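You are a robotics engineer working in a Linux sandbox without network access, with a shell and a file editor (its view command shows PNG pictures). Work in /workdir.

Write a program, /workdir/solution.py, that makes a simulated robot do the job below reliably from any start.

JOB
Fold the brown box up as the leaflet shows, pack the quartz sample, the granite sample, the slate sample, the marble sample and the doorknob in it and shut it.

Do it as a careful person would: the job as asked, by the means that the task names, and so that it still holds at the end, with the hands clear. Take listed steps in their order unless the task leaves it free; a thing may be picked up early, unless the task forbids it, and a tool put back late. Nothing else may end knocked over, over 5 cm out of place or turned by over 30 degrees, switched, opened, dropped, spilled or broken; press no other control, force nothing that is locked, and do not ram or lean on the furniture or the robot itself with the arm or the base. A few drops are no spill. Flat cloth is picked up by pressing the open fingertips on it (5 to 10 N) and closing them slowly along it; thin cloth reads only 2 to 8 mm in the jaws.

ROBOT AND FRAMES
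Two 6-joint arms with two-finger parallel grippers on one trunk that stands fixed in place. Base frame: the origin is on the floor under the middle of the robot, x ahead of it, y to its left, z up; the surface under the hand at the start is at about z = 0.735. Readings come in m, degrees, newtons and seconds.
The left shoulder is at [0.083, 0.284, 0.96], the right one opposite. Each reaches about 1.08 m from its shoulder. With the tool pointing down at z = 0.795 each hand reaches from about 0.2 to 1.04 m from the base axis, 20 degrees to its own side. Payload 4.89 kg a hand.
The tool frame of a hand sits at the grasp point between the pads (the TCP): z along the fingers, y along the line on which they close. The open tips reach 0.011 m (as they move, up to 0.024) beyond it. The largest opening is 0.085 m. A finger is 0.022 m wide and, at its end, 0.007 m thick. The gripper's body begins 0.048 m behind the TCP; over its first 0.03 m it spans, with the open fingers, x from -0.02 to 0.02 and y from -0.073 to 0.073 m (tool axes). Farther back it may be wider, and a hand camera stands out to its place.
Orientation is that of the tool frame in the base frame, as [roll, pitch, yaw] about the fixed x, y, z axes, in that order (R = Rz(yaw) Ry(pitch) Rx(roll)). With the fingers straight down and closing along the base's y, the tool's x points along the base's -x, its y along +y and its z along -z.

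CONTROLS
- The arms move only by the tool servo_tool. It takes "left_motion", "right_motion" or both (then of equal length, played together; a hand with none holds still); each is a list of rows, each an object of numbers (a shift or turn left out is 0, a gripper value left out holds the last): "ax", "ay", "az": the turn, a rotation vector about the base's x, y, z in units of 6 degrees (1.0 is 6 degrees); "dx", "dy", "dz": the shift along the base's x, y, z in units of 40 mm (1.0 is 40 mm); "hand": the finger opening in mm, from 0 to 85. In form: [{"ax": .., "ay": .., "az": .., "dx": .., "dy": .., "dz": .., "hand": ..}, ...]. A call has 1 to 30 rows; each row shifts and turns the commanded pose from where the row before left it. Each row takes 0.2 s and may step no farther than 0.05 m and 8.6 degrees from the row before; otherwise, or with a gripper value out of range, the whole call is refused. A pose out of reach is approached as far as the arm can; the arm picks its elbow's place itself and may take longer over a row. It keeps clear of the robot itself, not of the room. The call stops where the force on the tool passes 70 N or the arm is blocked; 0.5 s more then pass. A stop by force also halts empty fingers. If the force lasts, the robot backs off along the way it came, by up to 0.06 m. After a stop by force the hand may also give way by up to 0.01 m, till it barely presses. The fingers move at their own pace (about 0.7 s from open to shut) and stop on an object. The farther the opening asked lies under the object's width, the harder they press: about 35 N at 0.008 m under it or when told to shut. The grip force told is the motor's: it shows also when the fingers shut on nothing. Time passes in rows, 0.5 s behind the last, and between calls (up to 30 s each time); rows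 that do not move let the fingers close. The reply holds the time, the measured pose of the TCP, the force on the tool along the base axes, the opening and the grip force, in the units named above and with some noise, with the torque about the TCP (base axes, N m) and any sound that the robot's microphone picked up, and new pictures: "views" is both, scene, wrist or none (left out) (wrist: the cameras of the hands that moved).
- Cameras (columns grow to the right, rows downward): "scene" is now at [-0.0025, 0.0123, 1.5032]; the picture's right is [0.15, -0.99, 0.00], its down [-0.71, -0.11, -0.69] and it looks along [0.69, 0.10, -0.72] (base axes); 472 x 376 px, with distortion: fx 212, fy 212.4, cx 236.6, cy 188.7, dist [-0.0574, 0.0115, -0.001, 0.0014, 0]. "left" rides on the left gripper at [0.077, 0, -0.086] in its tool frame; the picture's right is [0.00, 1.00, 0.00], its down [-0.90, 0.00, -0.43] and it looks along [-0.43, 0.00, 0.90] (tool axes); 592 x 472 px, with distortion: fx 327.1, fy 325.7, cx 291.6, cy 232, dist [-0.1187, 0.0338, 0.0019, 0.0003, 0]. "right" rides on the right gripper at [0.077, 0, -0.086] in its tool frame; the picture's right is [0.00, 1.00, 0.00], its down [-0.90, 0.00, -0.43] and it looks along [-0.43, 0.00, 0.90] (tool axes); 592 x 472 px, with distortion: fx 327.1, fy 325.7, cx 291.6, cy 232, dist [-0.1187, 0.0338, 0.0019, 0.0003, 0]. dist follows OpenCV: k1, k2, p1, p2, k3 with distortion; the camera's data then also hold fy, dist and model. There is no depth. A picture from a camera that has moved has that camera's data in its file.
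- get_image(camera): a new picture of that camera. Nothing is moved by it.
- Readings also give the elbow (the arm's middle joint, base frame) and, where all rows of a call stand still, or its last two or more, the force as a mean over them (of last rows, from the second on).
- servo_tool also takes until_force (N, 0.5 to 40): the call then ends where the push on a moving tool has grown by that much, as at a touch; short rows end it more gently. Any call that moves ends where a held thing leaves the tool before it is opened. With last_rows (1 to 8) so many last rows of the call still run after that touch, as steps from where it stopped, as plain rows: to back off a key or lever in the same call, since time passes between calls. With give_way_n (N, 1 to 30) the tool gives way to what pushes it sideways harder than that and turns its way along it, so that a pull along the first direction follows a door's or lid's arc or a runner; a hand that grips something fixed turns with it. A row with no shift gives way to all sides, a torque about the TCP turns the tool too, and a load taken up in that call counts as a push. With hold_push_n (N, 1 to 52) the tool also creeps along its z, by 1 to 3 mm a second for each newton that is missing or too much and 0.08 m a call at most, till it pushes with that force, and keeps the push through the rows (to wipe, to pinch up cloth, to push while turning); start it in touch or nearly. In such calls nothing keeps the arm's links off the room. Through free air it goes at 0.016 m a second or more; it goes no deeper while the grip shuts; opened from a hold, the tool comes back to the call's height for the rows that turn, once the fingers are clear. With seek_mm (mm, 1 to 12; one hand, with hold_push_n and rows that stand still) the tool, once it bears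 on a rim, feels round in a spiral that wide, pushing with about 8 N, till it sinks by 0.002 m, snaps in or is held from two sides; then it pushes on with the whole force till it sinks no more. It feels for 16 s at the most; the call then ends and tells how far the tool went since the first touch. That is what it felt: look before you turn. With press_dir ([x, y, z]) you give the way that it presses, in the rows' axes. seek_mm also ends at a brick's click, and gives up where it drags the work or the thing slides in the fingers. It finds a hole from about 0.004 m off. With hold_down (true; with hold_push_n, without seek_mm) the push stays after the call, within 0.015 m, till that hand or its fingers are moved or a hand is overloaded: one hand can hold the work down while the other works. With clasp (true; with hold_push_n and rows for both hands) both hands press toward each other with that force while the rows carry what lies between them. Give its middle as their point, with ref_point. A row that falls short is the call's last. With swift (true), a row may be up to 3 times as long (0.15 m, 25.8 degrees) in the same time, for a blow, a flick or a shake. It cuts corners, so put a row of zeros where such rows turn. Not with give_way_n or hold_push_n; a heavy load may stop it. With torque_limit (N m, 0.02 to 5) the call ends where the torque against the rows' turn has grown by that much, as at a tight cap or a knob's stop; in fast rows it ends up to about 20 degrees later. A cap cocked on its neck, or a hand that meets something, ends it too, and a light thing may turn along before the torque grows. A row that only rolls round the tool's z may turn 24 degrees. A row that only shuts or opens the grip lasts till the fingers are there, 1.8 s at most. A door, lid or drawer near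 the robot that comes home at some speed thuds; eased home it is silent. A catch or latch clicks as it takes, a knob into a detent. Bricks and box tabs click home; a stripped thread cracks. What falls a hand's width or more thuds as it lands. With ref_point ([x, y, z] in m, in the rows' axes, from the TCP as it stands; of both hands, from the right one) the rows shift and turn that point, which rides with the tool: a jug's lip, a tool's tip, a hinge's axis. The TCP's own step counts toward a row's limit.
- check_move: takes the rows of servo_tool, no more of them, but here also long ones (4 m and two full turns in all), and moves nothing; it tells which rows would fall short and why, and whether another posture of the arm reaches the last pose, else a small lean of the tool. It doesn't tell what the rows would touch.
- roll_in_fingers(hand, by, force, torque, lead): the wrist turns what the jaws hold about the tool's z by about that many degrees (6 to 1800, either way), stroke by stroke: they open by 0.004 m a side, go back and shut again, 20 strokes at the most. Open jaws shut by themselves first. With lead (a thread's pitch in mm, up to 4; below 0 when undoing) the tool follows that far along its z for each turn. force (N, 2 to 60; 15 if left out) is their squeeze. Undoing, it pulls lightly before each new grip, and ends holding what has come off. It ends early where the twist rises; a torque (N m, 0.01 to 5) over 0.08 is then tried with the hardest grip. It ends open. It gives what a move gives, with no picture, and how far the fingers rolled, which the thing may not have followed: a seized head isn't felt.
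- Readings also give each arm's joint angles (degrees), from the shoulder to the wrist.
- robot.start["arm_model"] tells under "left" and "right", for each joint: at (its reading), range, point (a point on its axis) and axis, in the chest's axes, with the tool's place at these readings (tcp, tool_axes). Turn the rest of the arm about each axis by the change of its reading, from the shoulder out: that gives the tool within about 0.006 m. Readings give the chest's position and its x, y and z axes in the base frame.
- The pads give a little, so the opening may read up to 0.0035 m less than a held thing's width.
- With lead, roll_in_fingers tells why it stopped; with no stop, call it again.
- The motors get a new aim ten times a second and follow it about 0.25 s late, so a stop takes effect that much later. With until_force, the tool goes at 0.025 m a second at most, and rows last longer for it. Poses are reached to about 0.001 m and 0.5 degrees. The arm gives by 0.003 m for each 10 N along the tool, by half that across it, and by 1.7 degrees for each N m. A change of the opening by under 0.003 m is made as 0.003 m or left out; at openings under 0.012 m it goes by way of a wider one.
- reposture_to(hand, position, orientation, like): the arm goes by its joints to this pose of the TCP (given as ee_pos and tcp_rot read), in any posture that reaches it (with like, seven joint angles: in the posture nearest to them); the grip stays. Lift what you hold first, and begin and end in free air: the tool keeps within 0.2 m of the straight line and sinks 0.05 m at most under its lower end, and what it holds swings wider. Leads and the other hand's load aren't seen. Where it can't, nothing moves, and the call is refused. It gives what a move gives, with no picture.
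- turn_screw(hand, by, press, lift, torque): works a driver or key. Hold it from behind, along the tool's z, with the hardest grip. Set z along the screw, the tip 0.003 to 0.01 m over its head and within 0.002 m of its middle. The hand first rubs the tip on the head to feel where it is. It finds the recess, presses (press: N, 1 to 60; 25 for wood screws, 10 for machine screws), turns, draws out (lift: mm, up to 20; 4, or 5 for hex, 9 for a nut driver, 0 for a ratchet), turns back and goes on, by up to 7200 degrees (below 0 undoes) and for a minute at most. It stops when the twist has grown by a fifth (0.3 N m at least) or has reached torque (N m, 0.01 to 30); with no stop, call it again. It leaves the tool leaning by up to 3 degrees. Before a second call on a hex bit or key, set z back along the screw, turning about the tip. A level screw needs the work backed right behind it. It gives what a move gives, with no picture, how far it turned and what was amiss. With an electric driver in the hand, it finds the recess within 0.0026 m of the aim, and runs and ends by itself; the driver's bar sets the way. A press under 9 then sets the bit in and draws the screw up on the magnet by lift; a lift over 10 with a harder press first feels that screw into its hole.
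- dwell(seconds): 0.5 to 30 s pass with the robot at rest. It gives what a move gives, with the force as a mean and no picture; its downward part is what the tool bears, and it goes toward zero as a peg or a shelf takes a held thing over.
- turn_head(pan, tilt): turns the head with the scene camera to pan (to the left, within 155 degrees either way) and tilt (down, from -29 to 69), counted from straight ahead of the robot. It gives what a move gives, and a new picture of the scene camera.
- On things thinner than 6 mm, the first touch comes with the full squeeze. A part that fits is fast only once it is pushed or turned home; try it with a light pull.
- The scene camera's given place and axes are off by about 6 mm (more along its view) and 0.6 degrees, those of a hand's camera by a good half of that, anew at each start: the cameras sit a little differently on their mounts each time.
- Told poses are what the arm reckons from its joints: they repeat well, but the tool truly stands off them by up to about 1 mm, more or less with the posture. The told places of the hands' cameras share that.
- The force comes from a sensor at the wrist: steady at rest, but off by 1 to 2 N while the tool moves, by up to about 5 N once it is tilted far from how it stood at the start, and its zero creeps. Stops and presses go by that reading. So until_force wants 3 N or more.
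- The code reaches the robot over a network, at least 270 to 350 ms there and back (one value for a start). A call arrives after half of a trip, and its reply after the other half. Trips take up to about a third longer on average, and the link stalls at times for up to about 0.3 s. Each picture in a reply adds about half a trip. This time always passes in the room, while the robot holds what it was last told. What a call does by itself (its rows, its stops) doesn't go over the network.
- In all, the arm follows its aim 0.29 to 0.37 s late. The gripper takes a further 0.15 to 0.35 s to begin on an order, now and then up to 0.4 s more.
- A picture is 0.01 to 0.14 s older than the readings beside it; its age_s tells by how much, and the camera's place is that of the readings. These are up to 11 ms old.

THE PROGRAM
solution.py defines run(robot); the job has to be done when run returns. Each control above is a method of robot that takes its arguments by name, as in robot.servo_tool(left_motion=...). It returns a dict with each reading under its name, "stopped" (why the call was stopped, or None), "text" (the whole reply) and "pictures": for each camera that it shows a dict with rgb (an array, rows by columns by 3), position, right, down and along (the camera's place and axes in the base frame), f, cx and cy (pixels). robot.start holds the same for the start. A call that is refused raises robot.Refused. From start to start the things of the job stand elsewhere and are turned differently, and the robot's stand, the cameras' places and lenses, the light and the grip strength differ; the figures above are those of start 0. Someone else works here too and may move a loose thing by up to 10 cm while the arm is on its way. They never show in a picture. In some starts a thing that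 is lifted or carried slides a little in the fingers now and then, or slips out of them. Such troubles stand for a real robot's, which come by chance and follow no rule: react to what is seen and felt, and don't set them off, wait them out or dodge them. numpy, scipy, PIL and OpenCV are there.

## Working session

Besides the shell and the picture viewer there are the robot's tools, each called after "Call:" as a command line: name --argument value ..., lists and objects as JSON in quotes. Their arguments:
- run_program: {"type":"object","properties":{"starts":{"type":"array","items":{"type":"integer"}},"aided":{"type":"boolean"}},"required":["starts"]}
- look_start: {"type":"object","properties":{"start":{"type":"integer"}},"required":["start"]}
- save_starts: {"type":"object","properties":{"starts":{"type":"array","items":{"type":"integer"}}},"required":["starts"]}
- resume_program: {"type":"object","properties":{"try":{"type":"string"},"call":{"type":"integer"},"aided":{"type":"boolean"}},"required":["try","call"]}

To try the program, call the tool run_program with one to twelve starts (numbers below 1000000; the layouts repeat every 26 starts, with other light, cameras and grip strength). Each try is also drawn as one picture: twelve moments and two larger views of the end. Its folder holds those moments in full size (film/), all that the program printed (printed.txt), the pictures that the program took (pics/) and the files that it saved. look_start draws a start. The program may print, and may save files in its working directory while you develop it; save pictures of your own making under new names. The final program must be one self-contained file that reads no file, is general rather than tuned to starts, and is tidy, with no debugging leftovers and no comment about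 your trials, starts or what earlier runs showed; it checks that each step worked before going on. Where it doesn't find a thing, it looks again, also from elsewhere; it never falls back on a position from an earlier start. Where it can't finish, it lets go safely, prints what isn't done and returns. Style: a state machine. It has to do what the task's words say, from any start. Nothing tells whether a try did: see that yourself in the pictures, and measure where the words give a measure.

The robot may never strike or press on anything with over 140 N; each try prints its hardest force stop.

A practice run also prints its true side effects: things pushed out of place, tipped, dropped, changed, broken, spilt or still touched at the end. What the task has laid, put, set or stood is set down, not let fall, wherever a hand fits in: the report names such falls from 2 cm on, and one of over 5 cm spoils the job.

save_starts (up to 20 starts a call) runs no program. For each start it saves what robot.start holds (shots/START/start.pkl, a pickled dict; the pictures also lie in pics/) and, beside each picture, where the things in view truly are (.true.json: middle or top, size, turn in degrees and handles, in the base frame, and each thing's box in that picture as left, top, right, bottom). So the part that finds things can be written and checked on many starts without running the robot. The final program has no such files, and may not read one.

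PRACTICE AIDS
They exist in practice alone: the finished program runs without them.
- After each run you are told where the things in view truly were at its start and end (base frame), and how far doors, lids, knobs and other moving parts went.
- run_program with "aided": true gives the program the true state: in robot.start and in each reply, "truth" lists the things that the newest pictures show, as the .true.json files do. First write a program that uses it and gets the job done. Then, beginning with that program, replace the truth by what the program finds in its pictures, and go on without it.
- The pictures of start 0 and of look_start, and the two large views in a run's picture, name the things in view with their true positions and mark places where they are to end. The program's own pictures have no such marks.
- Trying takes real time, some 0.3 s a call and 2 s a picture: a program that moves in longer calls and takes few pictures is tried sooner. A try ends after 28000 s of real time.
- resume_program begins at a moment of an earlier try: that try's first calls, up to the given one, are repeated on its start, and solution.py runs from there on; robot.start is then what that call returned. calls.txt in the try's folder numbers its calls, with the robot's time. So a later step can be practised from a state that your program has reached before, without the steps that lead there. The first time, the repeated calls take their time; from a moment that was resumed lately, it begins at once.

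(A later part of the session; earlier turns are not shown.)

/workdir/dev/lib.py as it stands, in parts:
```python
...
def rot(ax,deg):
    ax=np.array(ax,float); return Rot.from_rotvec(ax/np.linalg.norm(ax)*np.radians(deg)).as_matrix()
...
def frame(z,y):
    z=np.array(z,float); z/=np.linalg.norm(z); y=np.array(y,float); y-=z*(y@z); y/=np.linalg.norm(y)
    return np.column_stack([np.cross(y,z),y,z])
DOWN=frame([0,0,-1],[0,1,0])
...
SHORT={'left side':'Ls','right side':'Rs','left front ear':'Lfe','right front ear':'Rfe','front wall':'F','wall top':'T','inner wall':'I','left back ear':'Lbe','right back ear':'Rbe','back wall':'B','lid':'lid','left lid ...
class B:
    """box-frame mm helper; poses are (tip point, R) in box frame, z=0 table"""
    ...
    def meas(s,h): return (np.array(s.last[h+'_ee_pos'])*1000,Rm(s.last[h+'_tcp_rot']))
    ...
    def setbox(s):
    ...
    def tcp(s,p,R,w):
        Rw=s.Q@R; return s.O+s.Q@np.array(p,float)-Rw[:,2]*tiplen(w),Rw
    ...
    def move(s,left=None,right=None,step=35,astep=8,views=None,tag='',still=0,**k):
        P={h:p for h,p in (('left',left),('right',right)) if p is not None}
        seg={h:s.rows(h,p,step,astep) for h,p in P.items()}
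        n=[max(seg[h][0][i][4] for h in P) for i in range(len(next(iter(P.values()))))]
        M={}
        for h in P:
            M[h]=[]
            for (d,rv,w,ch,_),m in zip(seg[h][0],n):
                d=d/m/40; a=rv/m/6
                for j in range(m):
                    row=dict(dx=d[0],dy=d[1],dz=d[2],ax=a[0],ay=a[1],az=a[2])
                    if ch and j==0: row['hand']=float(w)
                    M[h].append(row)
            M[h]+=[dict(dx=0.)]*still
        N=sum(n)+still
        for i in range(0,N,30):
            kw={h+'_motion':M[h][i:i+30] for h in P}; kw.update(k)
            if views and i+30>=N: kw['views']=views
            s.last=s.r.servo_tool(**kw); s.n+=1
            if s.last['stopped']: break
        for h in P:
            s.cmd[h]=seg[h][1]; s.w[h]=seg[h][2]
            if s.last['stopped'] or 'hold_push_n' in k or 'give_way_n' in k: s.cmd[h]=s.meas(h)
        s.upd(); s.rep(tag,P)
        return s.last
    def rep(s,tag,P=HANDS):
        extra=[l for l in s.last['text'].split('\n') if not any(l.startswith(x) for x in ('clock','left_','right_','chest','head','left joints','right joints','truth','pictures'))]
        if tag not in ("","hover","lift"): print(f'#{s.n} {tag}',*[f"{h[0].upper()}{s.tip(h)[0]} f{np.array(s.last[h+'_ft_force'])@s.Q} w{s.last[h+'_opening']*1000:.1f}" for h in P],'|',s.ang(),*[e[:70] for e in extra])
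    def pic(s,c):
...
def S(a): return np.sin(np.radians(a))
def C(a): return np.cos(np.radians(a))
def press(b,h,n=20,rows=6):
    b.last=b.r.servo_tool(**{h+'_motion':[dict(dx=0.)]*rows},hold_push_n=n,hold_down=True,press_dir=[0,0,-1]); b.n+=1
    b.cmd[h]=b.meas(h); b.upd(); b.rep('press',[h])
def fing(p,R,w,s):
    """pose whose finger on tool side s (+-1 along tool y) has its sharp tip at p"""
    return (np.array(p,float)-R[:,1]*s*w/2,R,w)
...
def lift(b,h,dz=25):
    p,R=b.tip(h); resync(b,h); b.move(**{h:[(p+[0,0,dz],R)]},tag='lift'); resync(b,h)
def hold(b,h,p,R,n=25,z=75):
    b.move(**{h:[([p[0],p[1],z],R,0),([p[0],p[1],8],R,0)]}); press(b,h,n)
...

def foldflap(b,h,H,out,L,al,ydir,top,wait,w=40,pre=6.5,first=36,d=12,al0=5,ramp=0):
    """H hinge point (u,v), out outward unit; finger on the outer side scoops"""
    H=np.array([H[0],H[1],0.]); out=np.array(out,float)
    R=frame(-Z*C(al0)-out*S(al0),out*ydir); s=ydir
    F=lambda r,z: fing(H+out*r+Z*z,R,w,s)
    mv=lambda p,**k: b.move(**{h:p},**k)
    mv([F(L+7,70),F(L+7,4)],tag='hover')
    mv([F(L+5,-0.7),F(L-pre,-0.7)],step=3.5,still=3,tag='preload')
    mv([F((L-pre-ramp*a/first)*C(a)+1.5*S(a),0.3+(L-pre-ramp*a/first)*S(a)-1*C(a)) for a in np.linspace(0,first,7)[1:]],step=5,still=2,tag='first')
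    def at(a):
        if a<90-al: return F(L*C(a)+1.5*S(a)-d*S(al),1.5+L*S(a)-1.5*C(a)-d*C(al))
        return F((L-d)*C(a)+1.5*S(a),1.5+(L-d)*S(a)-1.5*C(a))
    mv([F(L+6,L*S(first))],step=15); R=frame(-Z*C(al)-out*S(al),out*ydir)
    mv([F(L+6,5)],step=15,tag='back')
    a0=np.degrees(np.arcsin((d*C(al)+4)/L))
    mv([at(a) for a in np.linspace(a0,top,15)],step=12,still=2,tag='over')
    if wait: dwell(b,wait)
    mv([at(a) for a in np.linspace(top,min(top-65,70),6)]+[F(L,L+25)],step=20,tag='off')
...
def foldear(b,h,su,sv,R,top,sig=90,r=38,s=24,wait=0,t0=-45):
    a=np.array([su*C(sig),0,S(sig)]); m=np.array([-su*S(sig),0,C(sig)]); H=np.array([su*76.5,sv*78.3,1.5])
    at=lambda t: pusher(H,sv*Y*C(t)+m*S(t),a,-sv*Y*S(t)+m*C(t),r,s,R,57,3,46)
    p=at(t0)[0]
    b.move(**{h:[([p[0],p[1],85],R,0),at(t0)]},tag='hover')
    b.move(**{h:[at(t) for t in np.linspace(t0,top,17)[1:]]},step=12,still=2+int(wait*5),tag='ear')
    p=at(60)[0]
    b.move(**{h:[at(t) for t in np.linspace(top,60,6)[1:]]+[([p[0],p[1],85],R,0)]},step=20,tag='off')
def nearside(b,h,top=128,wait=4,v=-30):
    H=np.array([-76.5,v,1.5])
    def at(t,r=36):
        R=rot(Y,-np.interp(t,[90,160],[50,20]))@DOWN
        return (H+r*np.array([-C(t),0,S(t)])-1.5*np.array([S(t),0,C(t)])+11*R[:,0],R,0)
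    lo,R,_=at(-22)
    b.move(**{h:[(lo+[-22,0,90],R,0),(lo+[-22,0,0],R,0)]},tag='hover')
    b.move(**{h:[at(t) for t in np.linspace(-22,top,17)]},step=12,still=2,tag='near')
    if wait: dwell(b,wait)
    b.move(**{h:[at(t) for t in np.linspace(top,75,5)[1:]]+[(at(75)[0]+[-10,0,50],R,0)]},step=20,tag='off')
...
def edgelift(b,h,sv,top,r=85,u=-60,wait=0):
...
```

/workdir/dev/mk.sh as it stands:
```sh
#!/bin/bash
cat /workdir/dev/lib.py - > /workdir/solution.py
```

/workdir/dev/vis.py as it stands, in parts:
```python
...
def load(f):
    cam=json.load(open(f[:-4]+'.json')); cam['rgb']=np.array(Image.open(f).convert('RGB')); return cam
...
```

Call:
run_program --starts '[0]' --aided true

```text
start 0: the program ran to its end; ended at 153 s after 48 calls; force stops 0; side effects: sample box is still touched; picture: runs/020_start0/film.png
truly, at the start (base frame, m): brown box middle [0.674, 0.248, 0.736], turned -3.0 degrees; quartz sample middle [0.67, -0.091, 0.753], turned -90.0 degrees; brown box inside top [0.674, 0.25, 0.738], turned -3.0 degrees; granite sample middle [0.67, -0.023, 0.753], turned -90.0 degrees; slate sample middle [0.756, -0.091, 0.753], turned -90.0 degrees; marble sample middle [0.756, -0.023, 0.753], turned -90.0 degrees; doorknob middle [0.832, -0.057, 0.754], turned -90.0 degrees; brown box back wall middle [0.68, 0.354, 0.736], turned to -0.0 degrees (shut 90.0, open 0.0); brown box left back ear middle [0.58, 0.359, 0.736], turned to 0.0 degrees (shut 90.0, open 0.0); brown box lid middle [0.687, 0.454, 0.736], turned to 0.0 degrees (shut 90.0, open 0.0); brown box left lid wing middle [0.596, 0.463, 0.736], turned to 0.0 degrees (shut 90.0, open 0.0); brown box right back ear middle [0.781, 0.347, 0.736], turned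 to 0.0 degrees (shut 90.0, open 0.0); brown box right lid wing middle [0.777, 0.452, 0.736], turned to 0.0 degrees (shut 90.0, open 0.0); brown box left side middle [0.574, 0.254, 0.736], turned to -0.0 degrees (shut 90.0, open 0.0); brown box lid flap middle [0.692, 0.55, 0.736], turned to 0.0 degrees (shut 90.0, open 0.0); blue swatch board middle [0.75, -0.057, 0.739], turned -90.0 degrees
truly, at the end (base frame, m): brown box middle [0.603, 0.234, 0.736], turned -1.0 degrees; quartz sample middle [0.67, -0.091, 0.753], turned -90.0 degrees; brown box inside top [0.603, 0.235, 0.738], turned -1.0 degrees; granite sample middle [0.67, -0.023, 0.753], turned -90.0 degrees; slate sample middle [0.756, -0.091, 0.753], turned -90.0 degrees; marble sample middle [0.756, -0.023, 0.753], turned -90.0 degrees; doorknob middle [0.832, -0.057, 0.754], turned -90.0 degrees; brown box back wall middle [0.605, 0.34, 0.736], turned to 0.0 degrees (shut 90.0, open 0.0); brown box right side middle [0.68, 0.233, 0.761], turned to 90.3 degrees (shut 90.0, open 0.0); brown box right back ear middle [0.694, 0.334, 0.761], turned to -28.7 degrees (shut 90.0, open 0.0); brown box inner wall middle [0.602, 0.143, 0.796], turned to 32.9 degrees (shut 90.0, open 0.0); brown box left side middle [0.527, 0.235, 0.761], turned to 90.0 degrees (shut 90.0, open 0.0); brown box left back ear middle [0.517, 0.338, 0.76], turned to -24.4 degrees (shut 90.0, open 0.0); brown box wall top middle [0.602, 0.124, 0.778], turned to 55.5 degrees (shut 90.0, open 0.0); brown box left front ear middle [0.555, 0.155, 0.761], turned to 87.4 degrees (shut 90.0, open 0.0); brown box front wall middle [0.602, 0.137, 0.756], turned to 52.1 degrees (shut 90.0, open 0.0)
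truly, parts that move: brown box back wall turns from 90 (shut) to 0 (open) degrees: -0 at the start, -0 to -0 on the way, 0 at the end; brown box left back ear turns from 90 (shut) to 0 (open) degrees: 0 at the start, -48.5 to 0 on the way, -24.4 at the end; brown box lid turns from 90 (shut) to 0 (open) degrees: 0 at the start, 0 to 0 on the way, -0 at the end; brown box left lid wing turns from 90 (shut) to 0 (open) degrees: 0 at the start, 0 to 0 on the way, 0 at the end; brown box right back ear turns from 90 (shut) to 0 (open) degrees: 0 at the start, -56.5 to 0 on the way, -28.7 at the end; brown box right lid wing turns from 90 (shut) to 0 (open) degrees: 0 at the start, 0 to 0 on the way, 0 at the end; brown box left side turns from 90 (shut) to 0 (open) degrees: -0 at the start, -0 to 151.7 on the way, 90 at the end; brown box lid flap turns from 90 (shut) to 0 (open) degrees: 0 at the start, 0 to 0 on the way, 0 at the end
box [674. 248. 735.] -3.4
#3 drag L[-81.6  25.9  37. ] f[ 0.  -0.7 -0.3] w85.1 | Ls=0 Rs=0 Lfe=0 Rfe? Rbe=0 b[-72 -19   2] stopped in row 2 (left hand): the held thing left the tool; the comman
box [601. 233. 735.] -0.8
#28 ears | Ls=82 Rs=84 Lfe? Rfe=80 Rbe=-29 b[2 1 1]
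box [603. 234. 735.] -0.6
#30 nudge R[ 89.4 -50.4  38.7] f[10.2 -1.3  1. ] w0.0 | Ls=82 Rs=92 Lfe=85 Rfe=80 Rbe=-29 b[-1  0  1]
#31 off R[115.1 -49.1  85.4] f[ 0.7 -0.9  0.6] w0.0 | Ls=82 Rs=91 Lfe=85 Rfe=80 Rbe=-29 b[-1  0  1]
#33 nudge R[-87.3 -50.1  36.6] f[-6.5 -1.6 -1.8] w0.0 | Ls=92 Rs=91 Lfe=85 Rfe=80 Rbe=-29 b[0 0 1]
#34 off R[-105.8  -49.5   84.7] f[ 0.6 -0.4  1.7] w0.0 | Ls=90 Rs=91 Lfe=85 Rfe=80 Rbe=-29 b[0 0 1]
#37 edge R[-66.7 -96.7  76.6] f[ 0.6 -1.6  2.2] w0.0 | Ls=88 Rs=85 Lfe=89 Rfe? F=86 T=5 I=4 b[0 0 1]
#38 off R[-102.1 -154.4   85.4] f[-1.2 -0.4  1.6] w0.0 | Ls=88 Rs=85 Lfe=85 Rfe=81 F? T=1 I=1 b[0 0 1]
#40 A R[-15.  -70.2  56.2] f[ 1.  -5.1  3.5] w47.3 | Ls=87 Rs=83 Lfe=94 Rfe=93 F=91 T=32 I=13 b[0 0 1]
#41 B R[-14.9 -66.8  47.7] f[ 2.3 -3.8  3.6] w46.8 | Ls=87 Rs=84 Lfe=96 Rfe=96 F=91 T=55 I=12 b[0 0 1]
#42 C R[-14.5 -64.2  40.2] f[ 1.  -3.5  2.7] w46.8 | Ls=87 Rs=86 Lfe=96 Rfe=98 F=91 T=74 I=12 b[0 0 1]
#43 D R[-14.5 -61.2  33.7] f[ 0.  -3.5  5.6] w47.6 | Ls=89 Rs=89 Lfe=95 Rfe=96 F=91 T=86 I=19 b[0 0 1]
#44 E R[-14.4 -64.7  27.6] f[-0.2 -2.8  4.7] w36.4 | Ls=90 Rs=90 Lfe=93 Rfe=93 F=91 T=98 I=24 b[0 0 1]
#45 F R[-14.2 -69.2  24.2] f[ 1.3 -3.   5.9] w27.7 | Ls=90 Rs=90 Lfe=92 Rfe=92 F=91 T=98 I=44 b[0 0 1]
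#46 H R[-14.3 -74.4  24.1] f[2.7 3.9 4.6] w18.5 | Ls=90 Rs=90 Lfe=90 Rfe=90 F=89 T=96 I=64 b[0 0 1]
#47 open R[-15.3 -77.5  22.6] f[0.4 1.  1.4] w40.3 | Ls=90 Rs=90 Lfe=90 Rfe=90 F=88 T=95 I=52 b[0 0 1]
#48 up R[-15.1 -78.1 129.8] f[ 0.1 -0.2 -1.1] w40.3 | Ls=90 Rs=90 Lfe=87 Rfe? F=52 T=56 I=33 b[0 0 1]
```

```bash
cd /workdir
dev/mk.sh <<'E'
def run(robot):
    b=B(robot); u=-15
    b.cmd['right']=b.tcp(*fing([u,-83.1,22],rot(X,10)@DOWN,36,-1)); b.w['right']=36
    def snd(): print([l for l in b.last['text'].split('\n') if 'sound' in l or 'click' in l or 'heard' in l], b.last['right_gripper_force'])
    b.move(right=[fing([u,-83.1,5],DOWN,36,-1)],step=4,astep=3,still=2,tag='down')
    b.move(right=[fing([u,-83.1,5],DOWN,24,-1)],step=2,still=3,tag='24'); snd()
    b.move(right=[([u,-77,5],DOWN,0)],step=2,still=6,tag='H',views='wrist'); snd()
    b.move(right=[([u,-78,7],DOWN,0)],step=1,still=6,tag='H2'); snd()
    b.move(right=[([u,-78.2,7],DOWN,30)],still=5,tag='open')
    b.move(right=[([u,-78.2,130],DOWN,30)],still=5,tag='up',views='wrist')
E
```

```text
(no output)
```

Call:
resume_program --try "020_start0" --call 44 --aided true

```text
start 0: the program ran to its end; ended at 159 s after 6 calls; force stops 0; side effects: sample box is still touched; picture: runs/021_start0/film.png
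truly, at the start (base frame, m): brown box middle [0.674, 0.248, 0.736], turned -3.0 degrees; quartz sample middle [0.67, -0.091, 0.753], turned -90.0 degrees; brown box inside top [0.674, 0.25, 0.738], turned -3.0 degrees; granite sample middle [0.67, -0.023, 0.753], turned -90.0 degrees; slate sample middle [0.756, -0.091, 0.753], turned -90.0 degrees; marble sample middle [0.756, -0.023, 0.753], turned -90.0 degrees; doorknob middle [0.832, -0.057, 0.754], turned -90.0 degrees; brown box back wall middle [0.68, 0.354, 0.736], turned to -0.0 degrees (shut 90.0, open 0.0); brown box left back ear middle [0.58, 0.359, 0.736], turned to 0.0 degrees (shut 90.0, open 0.0); brown box lid middle [0.687, 0.454, 0.736], turned to 0.0 degrees (shut 90.0, open 0.0); brown box left lid wing middle [0.596, 0.463, 0.736], turned to 0.0 degrees (shut 90.0, open 0.0); brown box right back ear middle [0.781, 0.347, 0.736], turned to 0.0 degrees (shut 90.0, open 0.0); brown box right lid wing middle [0.777, 0.452, 0.736], turned to 0.0 degrees (shut 90.0, open 0.0); brown box left side middle [0.574, 0.254, 0.736], turned to -0.0 degrees (shut 90.0, open 0.0); brown box lid flap middle [0.692, 0.55, 0.736], turned to 0.0 degrees (shut 90.0, open 0.0); blue swatch board middle [0.75, -0.057, 0.739], turned -90.0 degrees
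truly, at the end (base frame, m): brown box middle [0.603, 0.234, 0.736], turned -1.0 degrees; quartz sample middle [0.67, -0.091, 0.753], turned -90.0 degrees; brown box inside top [0.603, 0.236, 0.738], turned -1.0 degrees; granite sample middle [0.67, -0.023, 0.753], turned -90.0 degrees; slate sample middle [0.756, -0.091, 0.753], turned -90.0 degrees; marble sample middle [0.756, -0.023, 0.753], turned -90.0 degrees; doorknob middle [0.832, -0.057, 0.754], turned -90.0 degrees; brown box back wall middle [0.605, 0.34, 0.736], turned to 0.0 degrees (shut 90.0, open 0.0); brown box right side middle [0.68, 0.233, 0.761], turned to 90.5 degrees (shut 90.0, open 0.0); brown box right back ear middle [0.694, 0.334, 0.761], turned to -28.7 degrees (shut 90.0, open 0.0); brown box left side middle [0.527, 0.235, 0.761], turned to 90.5 degrees (shut 90.0, open 0.0); brown box wall top middle [0.602, 0.155, 0.785], turned to 77.1 degrees (shut 90.0, open 0.0); brown box left back ear middle [0.518, 0.338, 0.761], turned to -24.4 degrees (shut 90.0, open 0.0); brown box inner wall middle [0.602, 0.159, 0.762], turned to 101.8 degrees (shut 90.0, open 0.0); brown box front wall middle [0.602, 0.152, 0.761], turned to 89.6 degrees (shut 90.0, open 0.0); brown box left front ear middle [0.555, 0.156, 0.76], turned to 89.6 degrees (shut 90.0, open 0.0)
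truly, parts that move: brown box back wall turns from 90 (shut) to 0 (open) degrees: -0 at the start, -0 to -0 on the way, 0 at the end; brown box left back ear turns from 90 (shut) to 0 (open) degrees: 0 at the start, -48.5 to 0 on the way, -24.4 at the end; brown box lid turns from 90 (shut) to 0 (open) degrees: 0 at the start, 0 to 0 on the way, -0 at the end; brown box left lid wing turns from 90 (shut) to 0 (open) degrees: 0 at the start, 0 to 0 on the way, 0 at the end; brown box right back ear turns from 90 (shut) to 0 (open) degrees: 0 at the start, -56.5 to 0 on the way, -28.7 at the end; brown box right lid wing turns from 90 (shut) to 0 (open) degrees: 0 at the start, 0 to 0 on the way, 0 at the end; brown box left side turns from 90 (shut) to 0 (open) degrees: -0 at the start, -0 to 151.7 on the way, 90.5 at the end; brown box lid flap turns from 90 (shut) to 0 (open) degrees: 0 at the start, 0 to 0 on the way, 0 at the end
box [603. 234. 735.] -0.9
#1 down R[-13.6 -64.8  16.2] f[-0.4 -0.8 -0.4] w36.4 | Ls=90 Rs=90 Lfe=92 Rfe=92 F=91 T=98 I=40 b[0 0 1] stopped in row 4 (right hand): the held thing left the tool; the comma
#2 24 R[-14.8 -69.3   5.6] f[0.5 1.4 1.5] w27.2 | Ls=90 Rs=90 Lfe=90 Rfe=90 F=90 T=97 I=60 b[0 0 1] stopped in row 9 (right hand): the held thing left the tool; the comma
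[] 11.0
#3 H R[-14.9 -78.4   6.3] f[ 1.1 -1.8  3.1] w9.2 | Ls=90 Rs=90 Lfe=90 Rfe=90 F=90 T=71 I=109 b[1 0 1]
[] 27.5
#4 H2 R[-15.  -78.4   6.3] f[ 2.6 -2.  -2.3] w9.2 | Ls=90 Rs=90 Lfe=90 Rfe=90 F=90 T=72 I=108 b[0 0 1]
[] 27.6
#5 open R[-15.4 -78.4   7.1] f[ 0.5 -0.1 -1.1] w30.0 | Ls=90 Rs=90 Lfe=90 Rfe=90 F=90 T=76 I=102 b[0 0 1]
#6 up R[-15.7 -78.7 130.4] f[ 0.6  0.  -0.8] w30.5 | Ls=90 Rs=90 Lfe=90 Rfe? F=90 T=77 I=102 b[0 0 1]
```

```bash
cd /workdir
ls runs/021_start0/pics; cat runs/021_start0/calls.txt | tail -3; python3 - <<'E'
from PIL import Image
import glob
f=sorted(glob.glob('/workdir/runs/021_start0/pics/*right.png'))
Image.open(f[-1]).save('/workdir/dev/t.png')
E
dev/mk.sh <<'E'
def run(robot):
    b=B(robot); u=-15
    b.move(right=[([u,-78.2,60],DOWN,0)],still=4)
    for z in (50,48,45):
        b.move(right=[([u,-78.2,z],DOWN,0)],step=2,still=3,tag='press')
        if z==48: print([l[:150] for l in b.last['text'].split('\n') if not l.startswith(('left','right','truth'))])
    b.move(right=[([u,-78.2,80],DOWN,0)],still=3,tag='up')
    b.move(right=[([0,-40,110],rot(X,-20)@DOWN,60)],still=3,tag='look',views='wrist')
E
```

```text
068_right.json
068_right.png
072_right.json
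072_right.png
48 152.5 s servo_tool
49 155.3 s servo_tool
50 158.2 s servo_tool
```

Call:
resume_program --try "021_start0" --call 50 --aided true

```text
start 0: the program ran to its end; ended at 172 s after 6 calls; force stops 0; side effects: sample box is still touched; picture: runs/022_start0/film.png
truly, at the start (base frame, m): brown box middle [0.674, 0.248, 0.736], turned -3.0 degrees; quartz sample middle [0.67, -0.091, 0.753], turned -90.0 degrees; brown box inside top [0.674, 0.25, 0.738], turned -3.0 degrees; granite sample middle [0.67, -0.023, 0.753], turned -90.0 degrees; slate sample middle [0.756, -0.091, 0.753], turned -90.0 degrees; marble sample middle [0.756, -0.023, 0.753], turned -90.0 degrees; doorknob middle [0.832, -0.057, 0.754], turned -90.0 degrees; brown box back wall middle [0.68, 0.354, 0.736], turned to -0.0 degrees (shut 90.0, open 0.0); brown box left back ear middle [0.58, 0.359, 0.736], turned to 0.0 degrees (shut 90.0, open 0.0); brown box lid middle [0.687, 0.454, 0.736], turned to 0.0 degrees (shut 90.0, open 0.0); brown box left lid wing middle [0.596, 0.463, 0.736], turned to 0.0 degrees (shut 90.0, open 0.0); brown box right back ear middle [0.781, 0.347, 0.736], turned to 0.0 degrees (shut 90.0, open 0.0); brown box right lid wing middle [0.777, 0.452, 0.736], turned to 0.0 degrees (shut 90.0, open 0.0); brown box left side middle [0.574, 0.254, 0.736], turned to -0.0 degrees (shut 90.0, open 0.0); brown box lid flap middle [0.692, 0.55, 0.736], turned to 0.0 degrees (shut 90.0, open 0.0); blue swatch board middle [0.75, -0.057, 0.739], turned -90.0 degrees
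truly, at the end (base frame, m): brown box middle [0.603, 0.234, 0.736], turned -1.0 degrees; quartz sample middle [0.67, -0.091, 0.753], turned -90.0 degrees; brown box inside top [0.603, 0.236, 0.738], turned -1.0 degrees; granite sample middle [0.67, -0.023, 0.753], turned -90.0 degrees; slate sample middle [0.756, -0.091, 0.753], turned -90.0 degrees; marble sample middle [0.756, -0.023, 0.753], turned -90.0 degrees; doorknob middle [0.832, -0.057, 0.754], turned -90.0 degrees; brown box back wall middle [0.605, 0.34, 0.736], turned to 0.0 degrees (shut 90.0, open 0.0); brown box right side middle [0.68, 0.233, 0.761], turned to 90.5 degrees (shut 90.0, open 0.0); brown box wall top middle [0.602, 0.155, 0.785], turned to 80.7 degrees (shut 90.0, open 0.0); brown box right back ear middle [0.694, 0.334, 0.761], turned to -28.7 degrees (shut 90.0, open 0.0); brown box left side middle [0.527, 0.235, 0.761], turned to 90.5 degrees (shut 90.0, open 0.0); brown box inner wall middle [0.602, 0.159, 0.762], turned to 98.3 degrees (shut 90.0, open 0.0); brown box left back ear middle [0.518, 0.338, 0.761], turned to -24.4 degrees (shut 90.0, open 0.0); brown box front wall middle [0.602, 0.152, 0.761], turned to 89.5 degrees (shut 90.0, open 0.0); brown box left front ear middle [0.555, 0.156, 0.76], turned to 89.6 degrees (shut 90.0, open 0.0)
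truly, parts that move: brown box back wall turns from 90 (shut) to 0 (open) degrees: -0 at the start, -0 to -0 on the way, 0 at the end; brown box left back ear turns from 90 (shut) to 0 (open) degrees: 0 at the start, -24.4 to 0 on the way, -24.4 at the end; brown box lid turns from 90 (shut) to 0 (open) degrees: 0 at the start, 0 to 0 on the way, 0 at the end; brown box left lid wing turns from 90 (shut) to 0 (open) degrees: 0 at the start, 0 to 0 on the way, 0 at the end; brown box right back ear turns from 90 (shut) to 0 (open) degrees: 0 at the start, -28.7 to 0 on the way, -28.7 at the end; brown box right lid wing turns from 90 (shut) to 0 (open) degrees: 0 at the start, 0 to 0 on the way, 0 at the end; brown box left side turns from 90 (shut) to 0 (open) degrees: -0 at the start, -0 to 90.5 on the way, 90.5 at the end; brown box lid flap turns from 90 (shut) to 0 (open) degrees: 0 at the start, 0 to 0 on the way, 0 at the end
box [603. 234. 735.] -0.9
#2 press R[-14.7 -78.4  51.5] f[-2.3 -0.4  2.4] w0.0 | Ls=90 Rs=90 Lfe=90 Rfe=90 F=90 T=81 I=98 b[0 0 1] heard: click, click
#3 press R[-14.6 -78.1  51.2] f[-3.3 -1.1  6.4] w0.0 | Ls=90 Rs=90 Lfe=90 Rfe=90 F=90 T=81 I=98 b[0 0 1]
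['clock: 165.4', 'chest position: [-0.0008, -0.0003, 0.9599]', 'chest axes: [[1.0, 0.0, 0.0009], [0.0, 1.0, 0.0004], [-0.0009, -0.0004, 1.0]]', 'head pan, tilt: [8.4, 46.1]']
#4 press R[-14.7 -77.5  51.1] f[-1.8 -0.8 12.1] w0.0 | Ls=90 Rs=90 Lfe=90 Rfe=90 F=90 T=81 I=98 b[0 0 1]
#5 up R[-14.9 -78.2  79.7] f[ 0.8  0.  -0.8] w0.0 | Ls=90 Rs=90 Lfe=90 Rfe=90 F=90 T=81 I=98 b[0 0 1]
#6 look R[  0.1 -39.9 109.3] f[-0.2  0.1 -0.4] w59.9 | Ls=90 Rs=90 Lfe=90 Rfe? F=90 T=81 I=98 b[0 0 1]
```

```bash
cd /workdir
python3 - <<'E'
s=open('dev/lib.py').read()
s=s.replace('''            if s.last['stopped']: break
''','''            if s.last['stopped']: break
        st=s.last['stopped']
        if st and 'held thing' in st:
            import re
            m=re.search(r'row (\\d+)',st); row=i+(int(m.group(1)) if m else 1)
            j=min(int(np.searchsorted(np.cumsum(n),row)),len(n)-1)
            for h in P: s.cmd[h]=s.meas(h); s.w[h]=-1 if len(P[h][j])>2 else s.w[h]
            return s.move(**{h:P[h][j:] for h in P},step=step,astep=astep,views=views,tag=tag,still=still,**k)
''')
s=s.replace("def foldflap(b,h,H,out,L,al,ydir,top,wait,w=40,","def foldflap(b,h,H,out,L,al,ydir,top,wait,w=40,w2=24,")
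s=s.replace("mv([F(L+6,L*S(first))],step=15); R=frame(-Z*C(al)-out*S(al),out*ydir)","mv([F(L+6,L*S(first))],step=15); R=frame(-Z*C(al)-out*S(al),out*ydir); w=w2\n    mv([F(L+7,L*S(first)+8)],still=4)").replace("al0=5,","al0=7,")
s=s.replace("def nearside(b,h,top=128,wait=4,v=-30):\n    H=np.array([-76.5,v,1.5])\n    def at(t,r=36):\n        R=rot(Y,","def nearside(b,h,top=128,wait=4,v=-30,uh=-76.5,r=36,yaw=0):\n    H=np.array([uh,v,1.5])\n    def at(t):\n        R=rot(X,yaw)@rot(Y,")
s+='''
LS=rot(X,-30)@DOWN
def sweeplid(b,path,l,tag,d=18,**k):
    out=[]
    for f,t in path:
        R=rot(X,-l)@DOWN; a=f+t; e=np.array([0,C(a),S(a)]); n=np.array([0,-S(a),C(a)])
        E=np.array([0,81.6+48.1*C(f),1.5+48.1*S(f)])+153.1*e-1.5*n
        p=E+R[:,2]*d if a<90-l else E-d*e
        p=p+R[:,1]*7*(1 if a+l<180 else -1)
        out.append((p,R,0))
    b.move(left=out,tag=tag,**k)
'''
open('dev/lib.py','w').write(s)
E
dev/mk.sh <<'E'
def run(robot):
    b=B(robot); u=-15; b.show='Lbe Rbe B lid Lw Rw fl'.split()
    b.move(right=[([u,-78.2,80],DOWN,30),([u,-78.2,15],DOWN,30)])
    b.move(right=[([u,-78.2,15],DOWN,0)],still=6)
    lift(b,'left',90)
    b.move(right=[([u-3,-78.2-95,15],DOWN,0)],step=12,still=2)
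    b.move(right=[([u-3,-78.2-95,15],DOWN,30)],still=5); b.move(right=[([u,-170,90],DOWN,30)],views='both')
    b.setbox()
    b.move(left=[([-80,130,110],LS,0)])
    hold(b,'right',[0,5],rot(X,22)@DOWN,35,z=95)
    foldear(b,'left',-1,1,LS,174,r=34); foldear(b,'left',1,1,LS,174,r=34)
    b.move(left=[([0,150,150],DOWN,0)],views='wrist',tag='ears')
    edgelift(b,'left',1,97,r=130,u=-99)
    lift(b,'right',110)
    RH=rot(Y,-10)@rot(X,35)@DOWN
    b.move(right=[([0,120,190],RH,0),([0,175,140],RH,0)])
    b.move(right=[([0,190,60],RH,0),([0,190,10],RH,0)],step=15); press(b,'right',35)
    nearside(b,'left',176,5,235,uh=-72,r=28,yaw=-20)
    b.move(left=[([-60,300,110],DOWN,40),([110,260,110],frame(-Z,X),40)])
    foldflap(b,'left',[72,235],X,39.5,12,1,178,5,d=10,first=40)
    b.move(left=[([60,330,100],DOWN,40)])
    foldflap(b,'left',[0,282.8],Y,38.7,12,1,178,5,d=10,first=40)
    lift(b,'right',150); b.rep('free',[])
E
```

```text
(no output)
```

Call:
resume_program --try "022_start0" --call 56 --aided true

```text
start 0: the program ran to its end; ended at 316 s after 48 calls; force stops 0; side effects: none; picture: runs/023_start0/film.png
truly, at the start (base frame, m): brown box middle [0.674, 0.248, 0.736], turned -3.0 degrees; quartz sample middle [0.67, -0.091, 0.753], turned -90.0 degrees; brown box inside top [0.674, 0.25, 0.738], turned -3.0 degrees; granite sample middle [0.67, -0.023, 0.753], turned -90.0 degrees; slate sample middle [0.756, -0.091, 0.753], turned -90.0 degrees; marble sample middle [0.756, -0.023, 0.753], turned -90.0 degrees; doorknob middle [0.832, -0.057, 0.754], turned -90.0 degrees; brown box back wall middle [0.68, 0.354, 0.736], turned to -0.0 degrees (shut 90.0, open 0.0); brown box left back ear middle [0.58, 0.359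, 0.736], turned to 0.0 degrees (shut 90.0, open 0.0); brown box lid middle [0.687, 0.454, 0.736], turned to 0.0 degrees (shut 90.0, open 0.0); brown box left lid wing middle [0.596, 0.463, 0.736], turned to 0.0 degrees (shut 90.0, open 0.0); brown box right back ear middle [0.781, 0.347, 0.736], turned to 0.0 degrees (shut 90.0, open 0.0); brown box right lid wing middle [0.777, 0.452, 0.736], turned to 0.0 degrees (shut 90.0, open 0.0); brown box left side middle [0.574, 0.254, 0.736], turned to -0.0 degrees (shut 90.0, open 0.0); brown box lid flap middle [0.692, 0.55, 0.736], turned to 0.0 degrees (shut 90.0, open 0.0); blue swatch board middle [0.75, -0.057, 0.739], turned -90.0 degrees
truly, at the end (base frame, m): brown box middle [0.6, 0.14, 0.737], turned -1.0 degrees; quartz sample middle [0.67, -0.091, 0.753], turned -90.0 degrees; brown box inside top [0.6, 0.141, 0.738], turned -1.0 degrees; granite sample middle [0.67, -0.023, 0.753], turned -90.0 degrees; slate sample middle [0.756, -0.091, 0.753], turned -90.0 degrees; marble sample middle [0.756, -0.023, 0.753], turned -90.0 degrees; doorknob middle [0.832, -0.057, 0.754], turned -90.0 degrees; brown box lid middle [0.604, 0.346, 0.736], turned to 0.0 degrees (shut 90.0, open 0.0); brown box left back ear middle [0.552, 0.218, 0.761], turned to 91.6 degrees (shut 90.0, open 0.0); brown box back wall middle [0.602, 0.245, 0.737], turned to -0.0 degrees (shut 90.0, open 0.0); brown box right back ear middle [0.651, 0.216, 0.76], turned to 91.4 degrees (shut 90.0, open 0.0); brown box left lid wing middle [0.514, 0.351, 0.737], turned to 0.0 degrees (shut 90.0, open 0.0); brown box right lid wing middle [0.695, 0.347, 0.737], turned to 0.0 degrees (shut 90.0, open 0.0); brown box lid flap middle [0.606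, 0.442, 0.737], turned to 0.1 degrees (shut 90.0, open 0.0); brown box left side middle [0.523, 0.141, 0.761], turned to 88.9 degrees (shut 90.0, open 0.0); brown box right side middle [0.677, 0.138, 0.761], turned to 90.4 degrees (shut 90.0, open 0.0)
truly, parts that move: brown box back wall turns from 90 (shut) to 0 (open) degrees: -0 at the start, -0.1 to -0 on the way, -0 at the end; brown box left back ear turns from 90 (shut) to 0 (open) degrees: 0 at the start, -24.4 to 172 on the way, 91.6 at the end; brown box lid turns from 90 (shut) to 0 (open) degrees: 0 at the start, 0 to 0.1 on the way, 0 at the end; brown box left lid wing turns from 90 (shut) to 0 (open) degrees: 0 at the start, 0 to 0 on the way, 0 at the end; brown box right back ear turns from 90 (shut) to 0 (open) degrees: 0 at the start, -28.7 to 172 on the way, 91.4 at the end; brown box right lid wing turns from 90 (shut) to 0 (open) degrees: 0 at the start, 0 to 0 on the way, 0 at the end; brown box left side turns from 90 (shut) to 0 (open) degrees: -0 at the start, -0 to 90.5 on the way, 88.9 at the end; brown box lid flap turns from 90 (shut) to 0 (open) degrees: 0 at the start, 0 to 0.1 on the way, 0.1 at the end
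box [603. 234. 735.] -0.9
box [599. 139. 735.] -0.4
#9 press R[0.4 4.9 2.6] f[-8.4 -5.9 34.4] w0.0 | Lbe=-24 Rbe=-29 B=0 lid? Lw? Rw? fl? b[0 0 1]
#11 ear L[-59.6  46.3  26.5] f[4.  2.8 1. ] w0.0 | Lbe=172 Rbe=-29 B=0 lid? Lw? Rw? fl? b[0 0 1]
#12 off L[-52.8 105.5  85.2] f[0.5 0.5 0.5] w0.0 | Lbe=92 Rbe=-29 B=0 lid? Lw? Rw? fl? b[0 0 1]
#14 ear L[60.  46.2 24.7] f[-1.6  1.9  0.4] w0.0 | Lbe=92 Rbe=172 B=0 lid? Lw? Rw? fl? b[1 0 1]
#15 off L[ 53.1 105.7  84.5] f[0.9 0.9 0.9] w0.0 | Lbe=92 Rbe=91 B=0 lid? Lw? Rw? fl? b[1 0 1]
#16 ears L[  0.6 150.3 149.9] f[0.2 0.6 0.1] w0.0 | Lbe=92 Rbe=91 B=0 lid? Lw? Rw? fl? b[1 0 1]
#18 edge L[-82.1  65.1 235.3] f[3.1 2.2 1.1] w0.0 | Lbe=92 Rbe=91 B=0 lid? Lw? Rw? fl? b[1 0 1]
#19 off L[-117.5  177.4  232.3] f[3.7 2.1 0.8] w0.0 | Lbe=92 Rbe=91 B=0 lid? Lw? Rw? fl? b[1 1 1]
#23 press R[  0.3 189.9   5.1] f[-5.  -6.1 35.1] w0.0 | Lbe=92 Rbe=91 B=-0 lid=0 Lw=0 Rw=0 fl=0 b[1 1 2]
#25 near L[-31.8 224.2 173.2] f[1.  0.6 0.5] w0.0 | Lbe=92 Rbe=91 B=-0 lid=0 Lw=0 Rw=0 fl=0 b[1 1 2]
#26 dwell | Lbe=92 Rbe=91 B=-0 lid=0 Lw=0 Rw=0 fl=0 b[1 1 2]
#27 off L[-74.7 222.  240.5] f[4.1 2.9 1.5] w0.0 | Lbe=92 Rbe=91 B=-0 lid=0 Lw=0 Rw=0 fl=0 b[1 1 2]
#30 preload L[110.6 229.7 173.8] f[-0.4 -0.3 -0.8] w40.0 | Lbe=92 Rbe=91 B=-0 lid=0 Lw=0 Rw=0 fl=0 b[1 1 2]
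#31 first L[103.9 229.1 195.3] f[-0.4 -0.8 -1.1] w40.0 | Lbe=92 Rbe=91 B=-0 lid=0 Lw=0 Rw=0 fl=0 b[1 1 2]
#34 back L[131.2 229.7 179.9] f[-0.3 -0.5 -0.5] w24.1 | Lbe=92 Rbe=91 B=-0 lid=0 Lw=0 Rw=0 fl=0 b[1 1 2]
#35 over L[ 56.8 229.4 178.8] f[-0.5 -1.5 -0.4] w24.1 | Lbe=92 Rbe=91 B=-0 lid=0 Lw=0 Rw=0 fl=0 b[1 1 2]
#36 dwell | Lbe=92 Rbe=91 B=-0 lid=0 Lw=0 Rw=0 fl=0 b[1 1 2]
#37 off L[125.  229.3 239.1] f[-0.3 -1.6 -0.8] w24.1 | Lbe=92 Rbe=91 B=-0 lid=0 Lw=0 Rw=0 fl=0 b[1 1 2]
#40 preload L[ 22.3 284.8 173.6] f[-0.3 -0.4 -0.3] w40.0 | Lbe=92 Rbe=91 B=-0 lid=0 Lw=0 Rw=0 fl=0 b[1 1 2]
#41 first L[ 22.2 279.2 194.4] f[-0.6 -0.2 -0.1] w40.0 | Lbe=92 Rbe=91 B=-0 lid=0 Lw=0 Rw=0 fl=0 b[1 1 2]
#44 back L[ 22.3 305.3 179.5] f[-0.1 -0.3  0. ] w24.1 | Lbe=92 Rbe=91 B=-0 lid=0 Lw=0 Rw=0 fl=0 b[1 1 2]
#45 over L[ 22.2 232.6 178.8] f[-0.3 -0.7  0.1] w24.1 | Lbe=92 Rbe=91 B=-0 lid=0 Lw=0 Rw=0 fl=0 b[1 1 2]
#46 dwell | Lbe=92 Rbe=91 B=-0 lid=0 Lw=0 Rw=0 fl=0 b[1 1 2]
#47 off L[ 22.5 299.8 238.3] f[-0.2 -0.1  0.1] w24.1 | Lbe=92 Rbe=91 B=-0 lid=0 Lw=0 Rw=0 fl=0 b[1 1 2]
#48 free | Lbe=92 Rbe=91 B=-0 lid=0 Lw=0 Rw=0 fl=0 b[1 1 2]
```

```bash
cd /workdir
cat > dev/kin.py <<'E'
import pickle,numpy as np
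from scipy.spatial.transform import Rotation as Rot
from scipy.optimize import least_squares
AM=pickle.load(open('/workdir/shots/0/start.pkl','rb'))['arm_model']
IDX=[0,1,3,4,5,6]
def fk(h,q):
    m=AM[h]; R=np.eye(3); t=np.zeros(3); pts=[]
    for k,i in enumerate(IDX):
        p=np.array(m['point'][i]); a=np.array(m['axis'][i]); a=a/np.linalg.norm(a)
        pts.append(R@p+t+[0,0,.96])
        Q=Rot.from_rotvec(a*np.radians(q[k]-m['at'][i])).as_matrix()
        t=t+R@(p-Q@p); R=R@Q
    return R@np.array(m['tcp'])+t+[0,0,.96],R@np.array(m['tool_axes']).T,np.array(pts)
def ik(h,p,R,q0=None):
    m=AM[h]; lo=np.array([m['range'][i][0] for i in IDX]); hi=np.array([m['range'][i][1] for i in IDX])
    if q0 is None: q0=np.array([m['at'][i] for i in IDX])
    def f(q):
        a,B,_=fk(h,q); return np.r_[(a-p)*1000,Rot.from_matrix(B@R.T).as_rotvec()*200]
    s=least_squares(f,np.clip(q0,lo+.01,hi-.01),bounds=(lo,hi),max_nfev=60)
    return s.x,np.linalg.norm(s.fun)
E
python3 - <<'E'
import sys; sys.path.insert(0,'/workdir/dev')
from kin import *
from lib import rot,DOWN,X,Y,Z
print(AM['left']['range'],AM['left']['at'])
for l,m in ((50,0),(40,0),(30,0),(50,-20),(45,-40),(30,-45),(30,45)):
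  R=rot(X,m)@rot(Y,-l)@DOWN
  for tip in ([.465,.35,.825],[.465,.35,.72],[.5,.35,.72]):
    q,e=ik('left',np.array(tip)-R[:,2]*.0235,R); print(l,m,tip,q.round(),round(e,1),fk('left',q)[2][3].round(2).tolist())
E
```

```text
[[-170.0, 170.0], [-95.0, 112.0], [0.0, 0.0], [2.0, 164.0], [-66.0, 273.0], [-170.0, 170.0], [-175.0, 175.0]] [-9.54, 12.91, 0.0, 88.76, 101.64, 90.01, -9.55]
50 0 [0.465, 0.35, 0.825] [-17.  44. 164. 257.  78. -11.] 7.8 [0.17, 0.45, 0.92]
50 0 [0.465, 0.35, 0.72] [-17.  71. 156. 273.  78. -12.] 12.3 [0.17, 0.45, 0.83]
50 0 [0.5, 0.35, 0.72] [-16.  69. 152. 269.  77. -11.] 0.0 [0.2, 0.45, 0.82]
40 0 [0.465, 0.35, 0.825] [-17.  21. 163. 222.  79. -13.] 0.0 [0.18, 0.45, 0.97]
40 0 [0.465, 0.35, 0.72] [-17.  61. 158. 257.  79. -13.] 0.0 [0.18, 0.45, 0.86]
40 0 [0.5, 0.35, 0.72] [-14.  54. 153. 246.  81. -11.] 0.0 [0.22, 0.45, 0.86]
30 0 [0.465, 0.35, 0.825] [-14.   7. 157. 193.  83. -12.] 0.0 [0.22, 0.45, 1.01]
30 0 [0.465, 0.35, 0.72] [-14.  43. 156. 229.  83. -12.] 0.0 [0.22, 0.45, 0.9]
30 0 [0.5, 0.35, 0.72] [-12.  40. 151. 220.  84. -11.] 0.0 [0.26, 0.46, 0.9]
50 -20 [0.465, 0.35, 0.825] [-30.  48. 164. 255.  57.  -6.] 25.6 [0.16, 0.47, 0.91]
50 -20 [0.465, 0.35, 0.72] [-38.  80. 159. 273.  50. -16.] 10.6 [0.13, 0.47, 0.83]
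50 -20 [0.5, 0.35, 0.72] [-32.  73. 154. 269.  54.  -8.] 0.0 [0.17, 0.48, 0.81]
45 -40 [0.465, 0.35, 0.825] [-46.  24. 164. 197.  36. -26.] 22.5 [0.15, 0.5, 0.96]
45 -40 [0.465, 0.35, 0.72] [-50.  78. 161. 250.  33. -27.] 0.0 [0.12, 0.48, 0.84]
45 -40 [0.5, 0.35, 0.72] [-43.  69. 155. 245.  36. -15.] 0.0 [0.16, 0.5, 0.83]
30 -45 [0.465, 0.35, 0.825] [-47.   7. 158. 155.  38. -38.] 0.0 [0.17, 0.53, 1.0]
30 -45 [0.465, 0.35, 0.72] [-47.  44. 157. 192.  38. -38.] 0.0 [0.17, 0.53, 0.9]
30 -45 [0.5, 0.35, 0.72] [-41.  44. 151. 192.  38. -30.] 0.0 [0.21, 0.54, 0.89]
30 45 [0.465, 0.35, 0.825] [ 19.  28. 146. 198. 138.  -5.] 0.0 [0.29, 0.34, 0.95]
30 45 [0.465, 0.35, 0.72] [ 19.  52. 142. 218. 138.  -5.] 0.0 [0.29, 0.34, 0.84]
30 45 [0.5, 0.35, 0.72] [ 17.  51. 138. 215. 137.  -7.] 0.0 [0.32, 0.33, 0.84]
```

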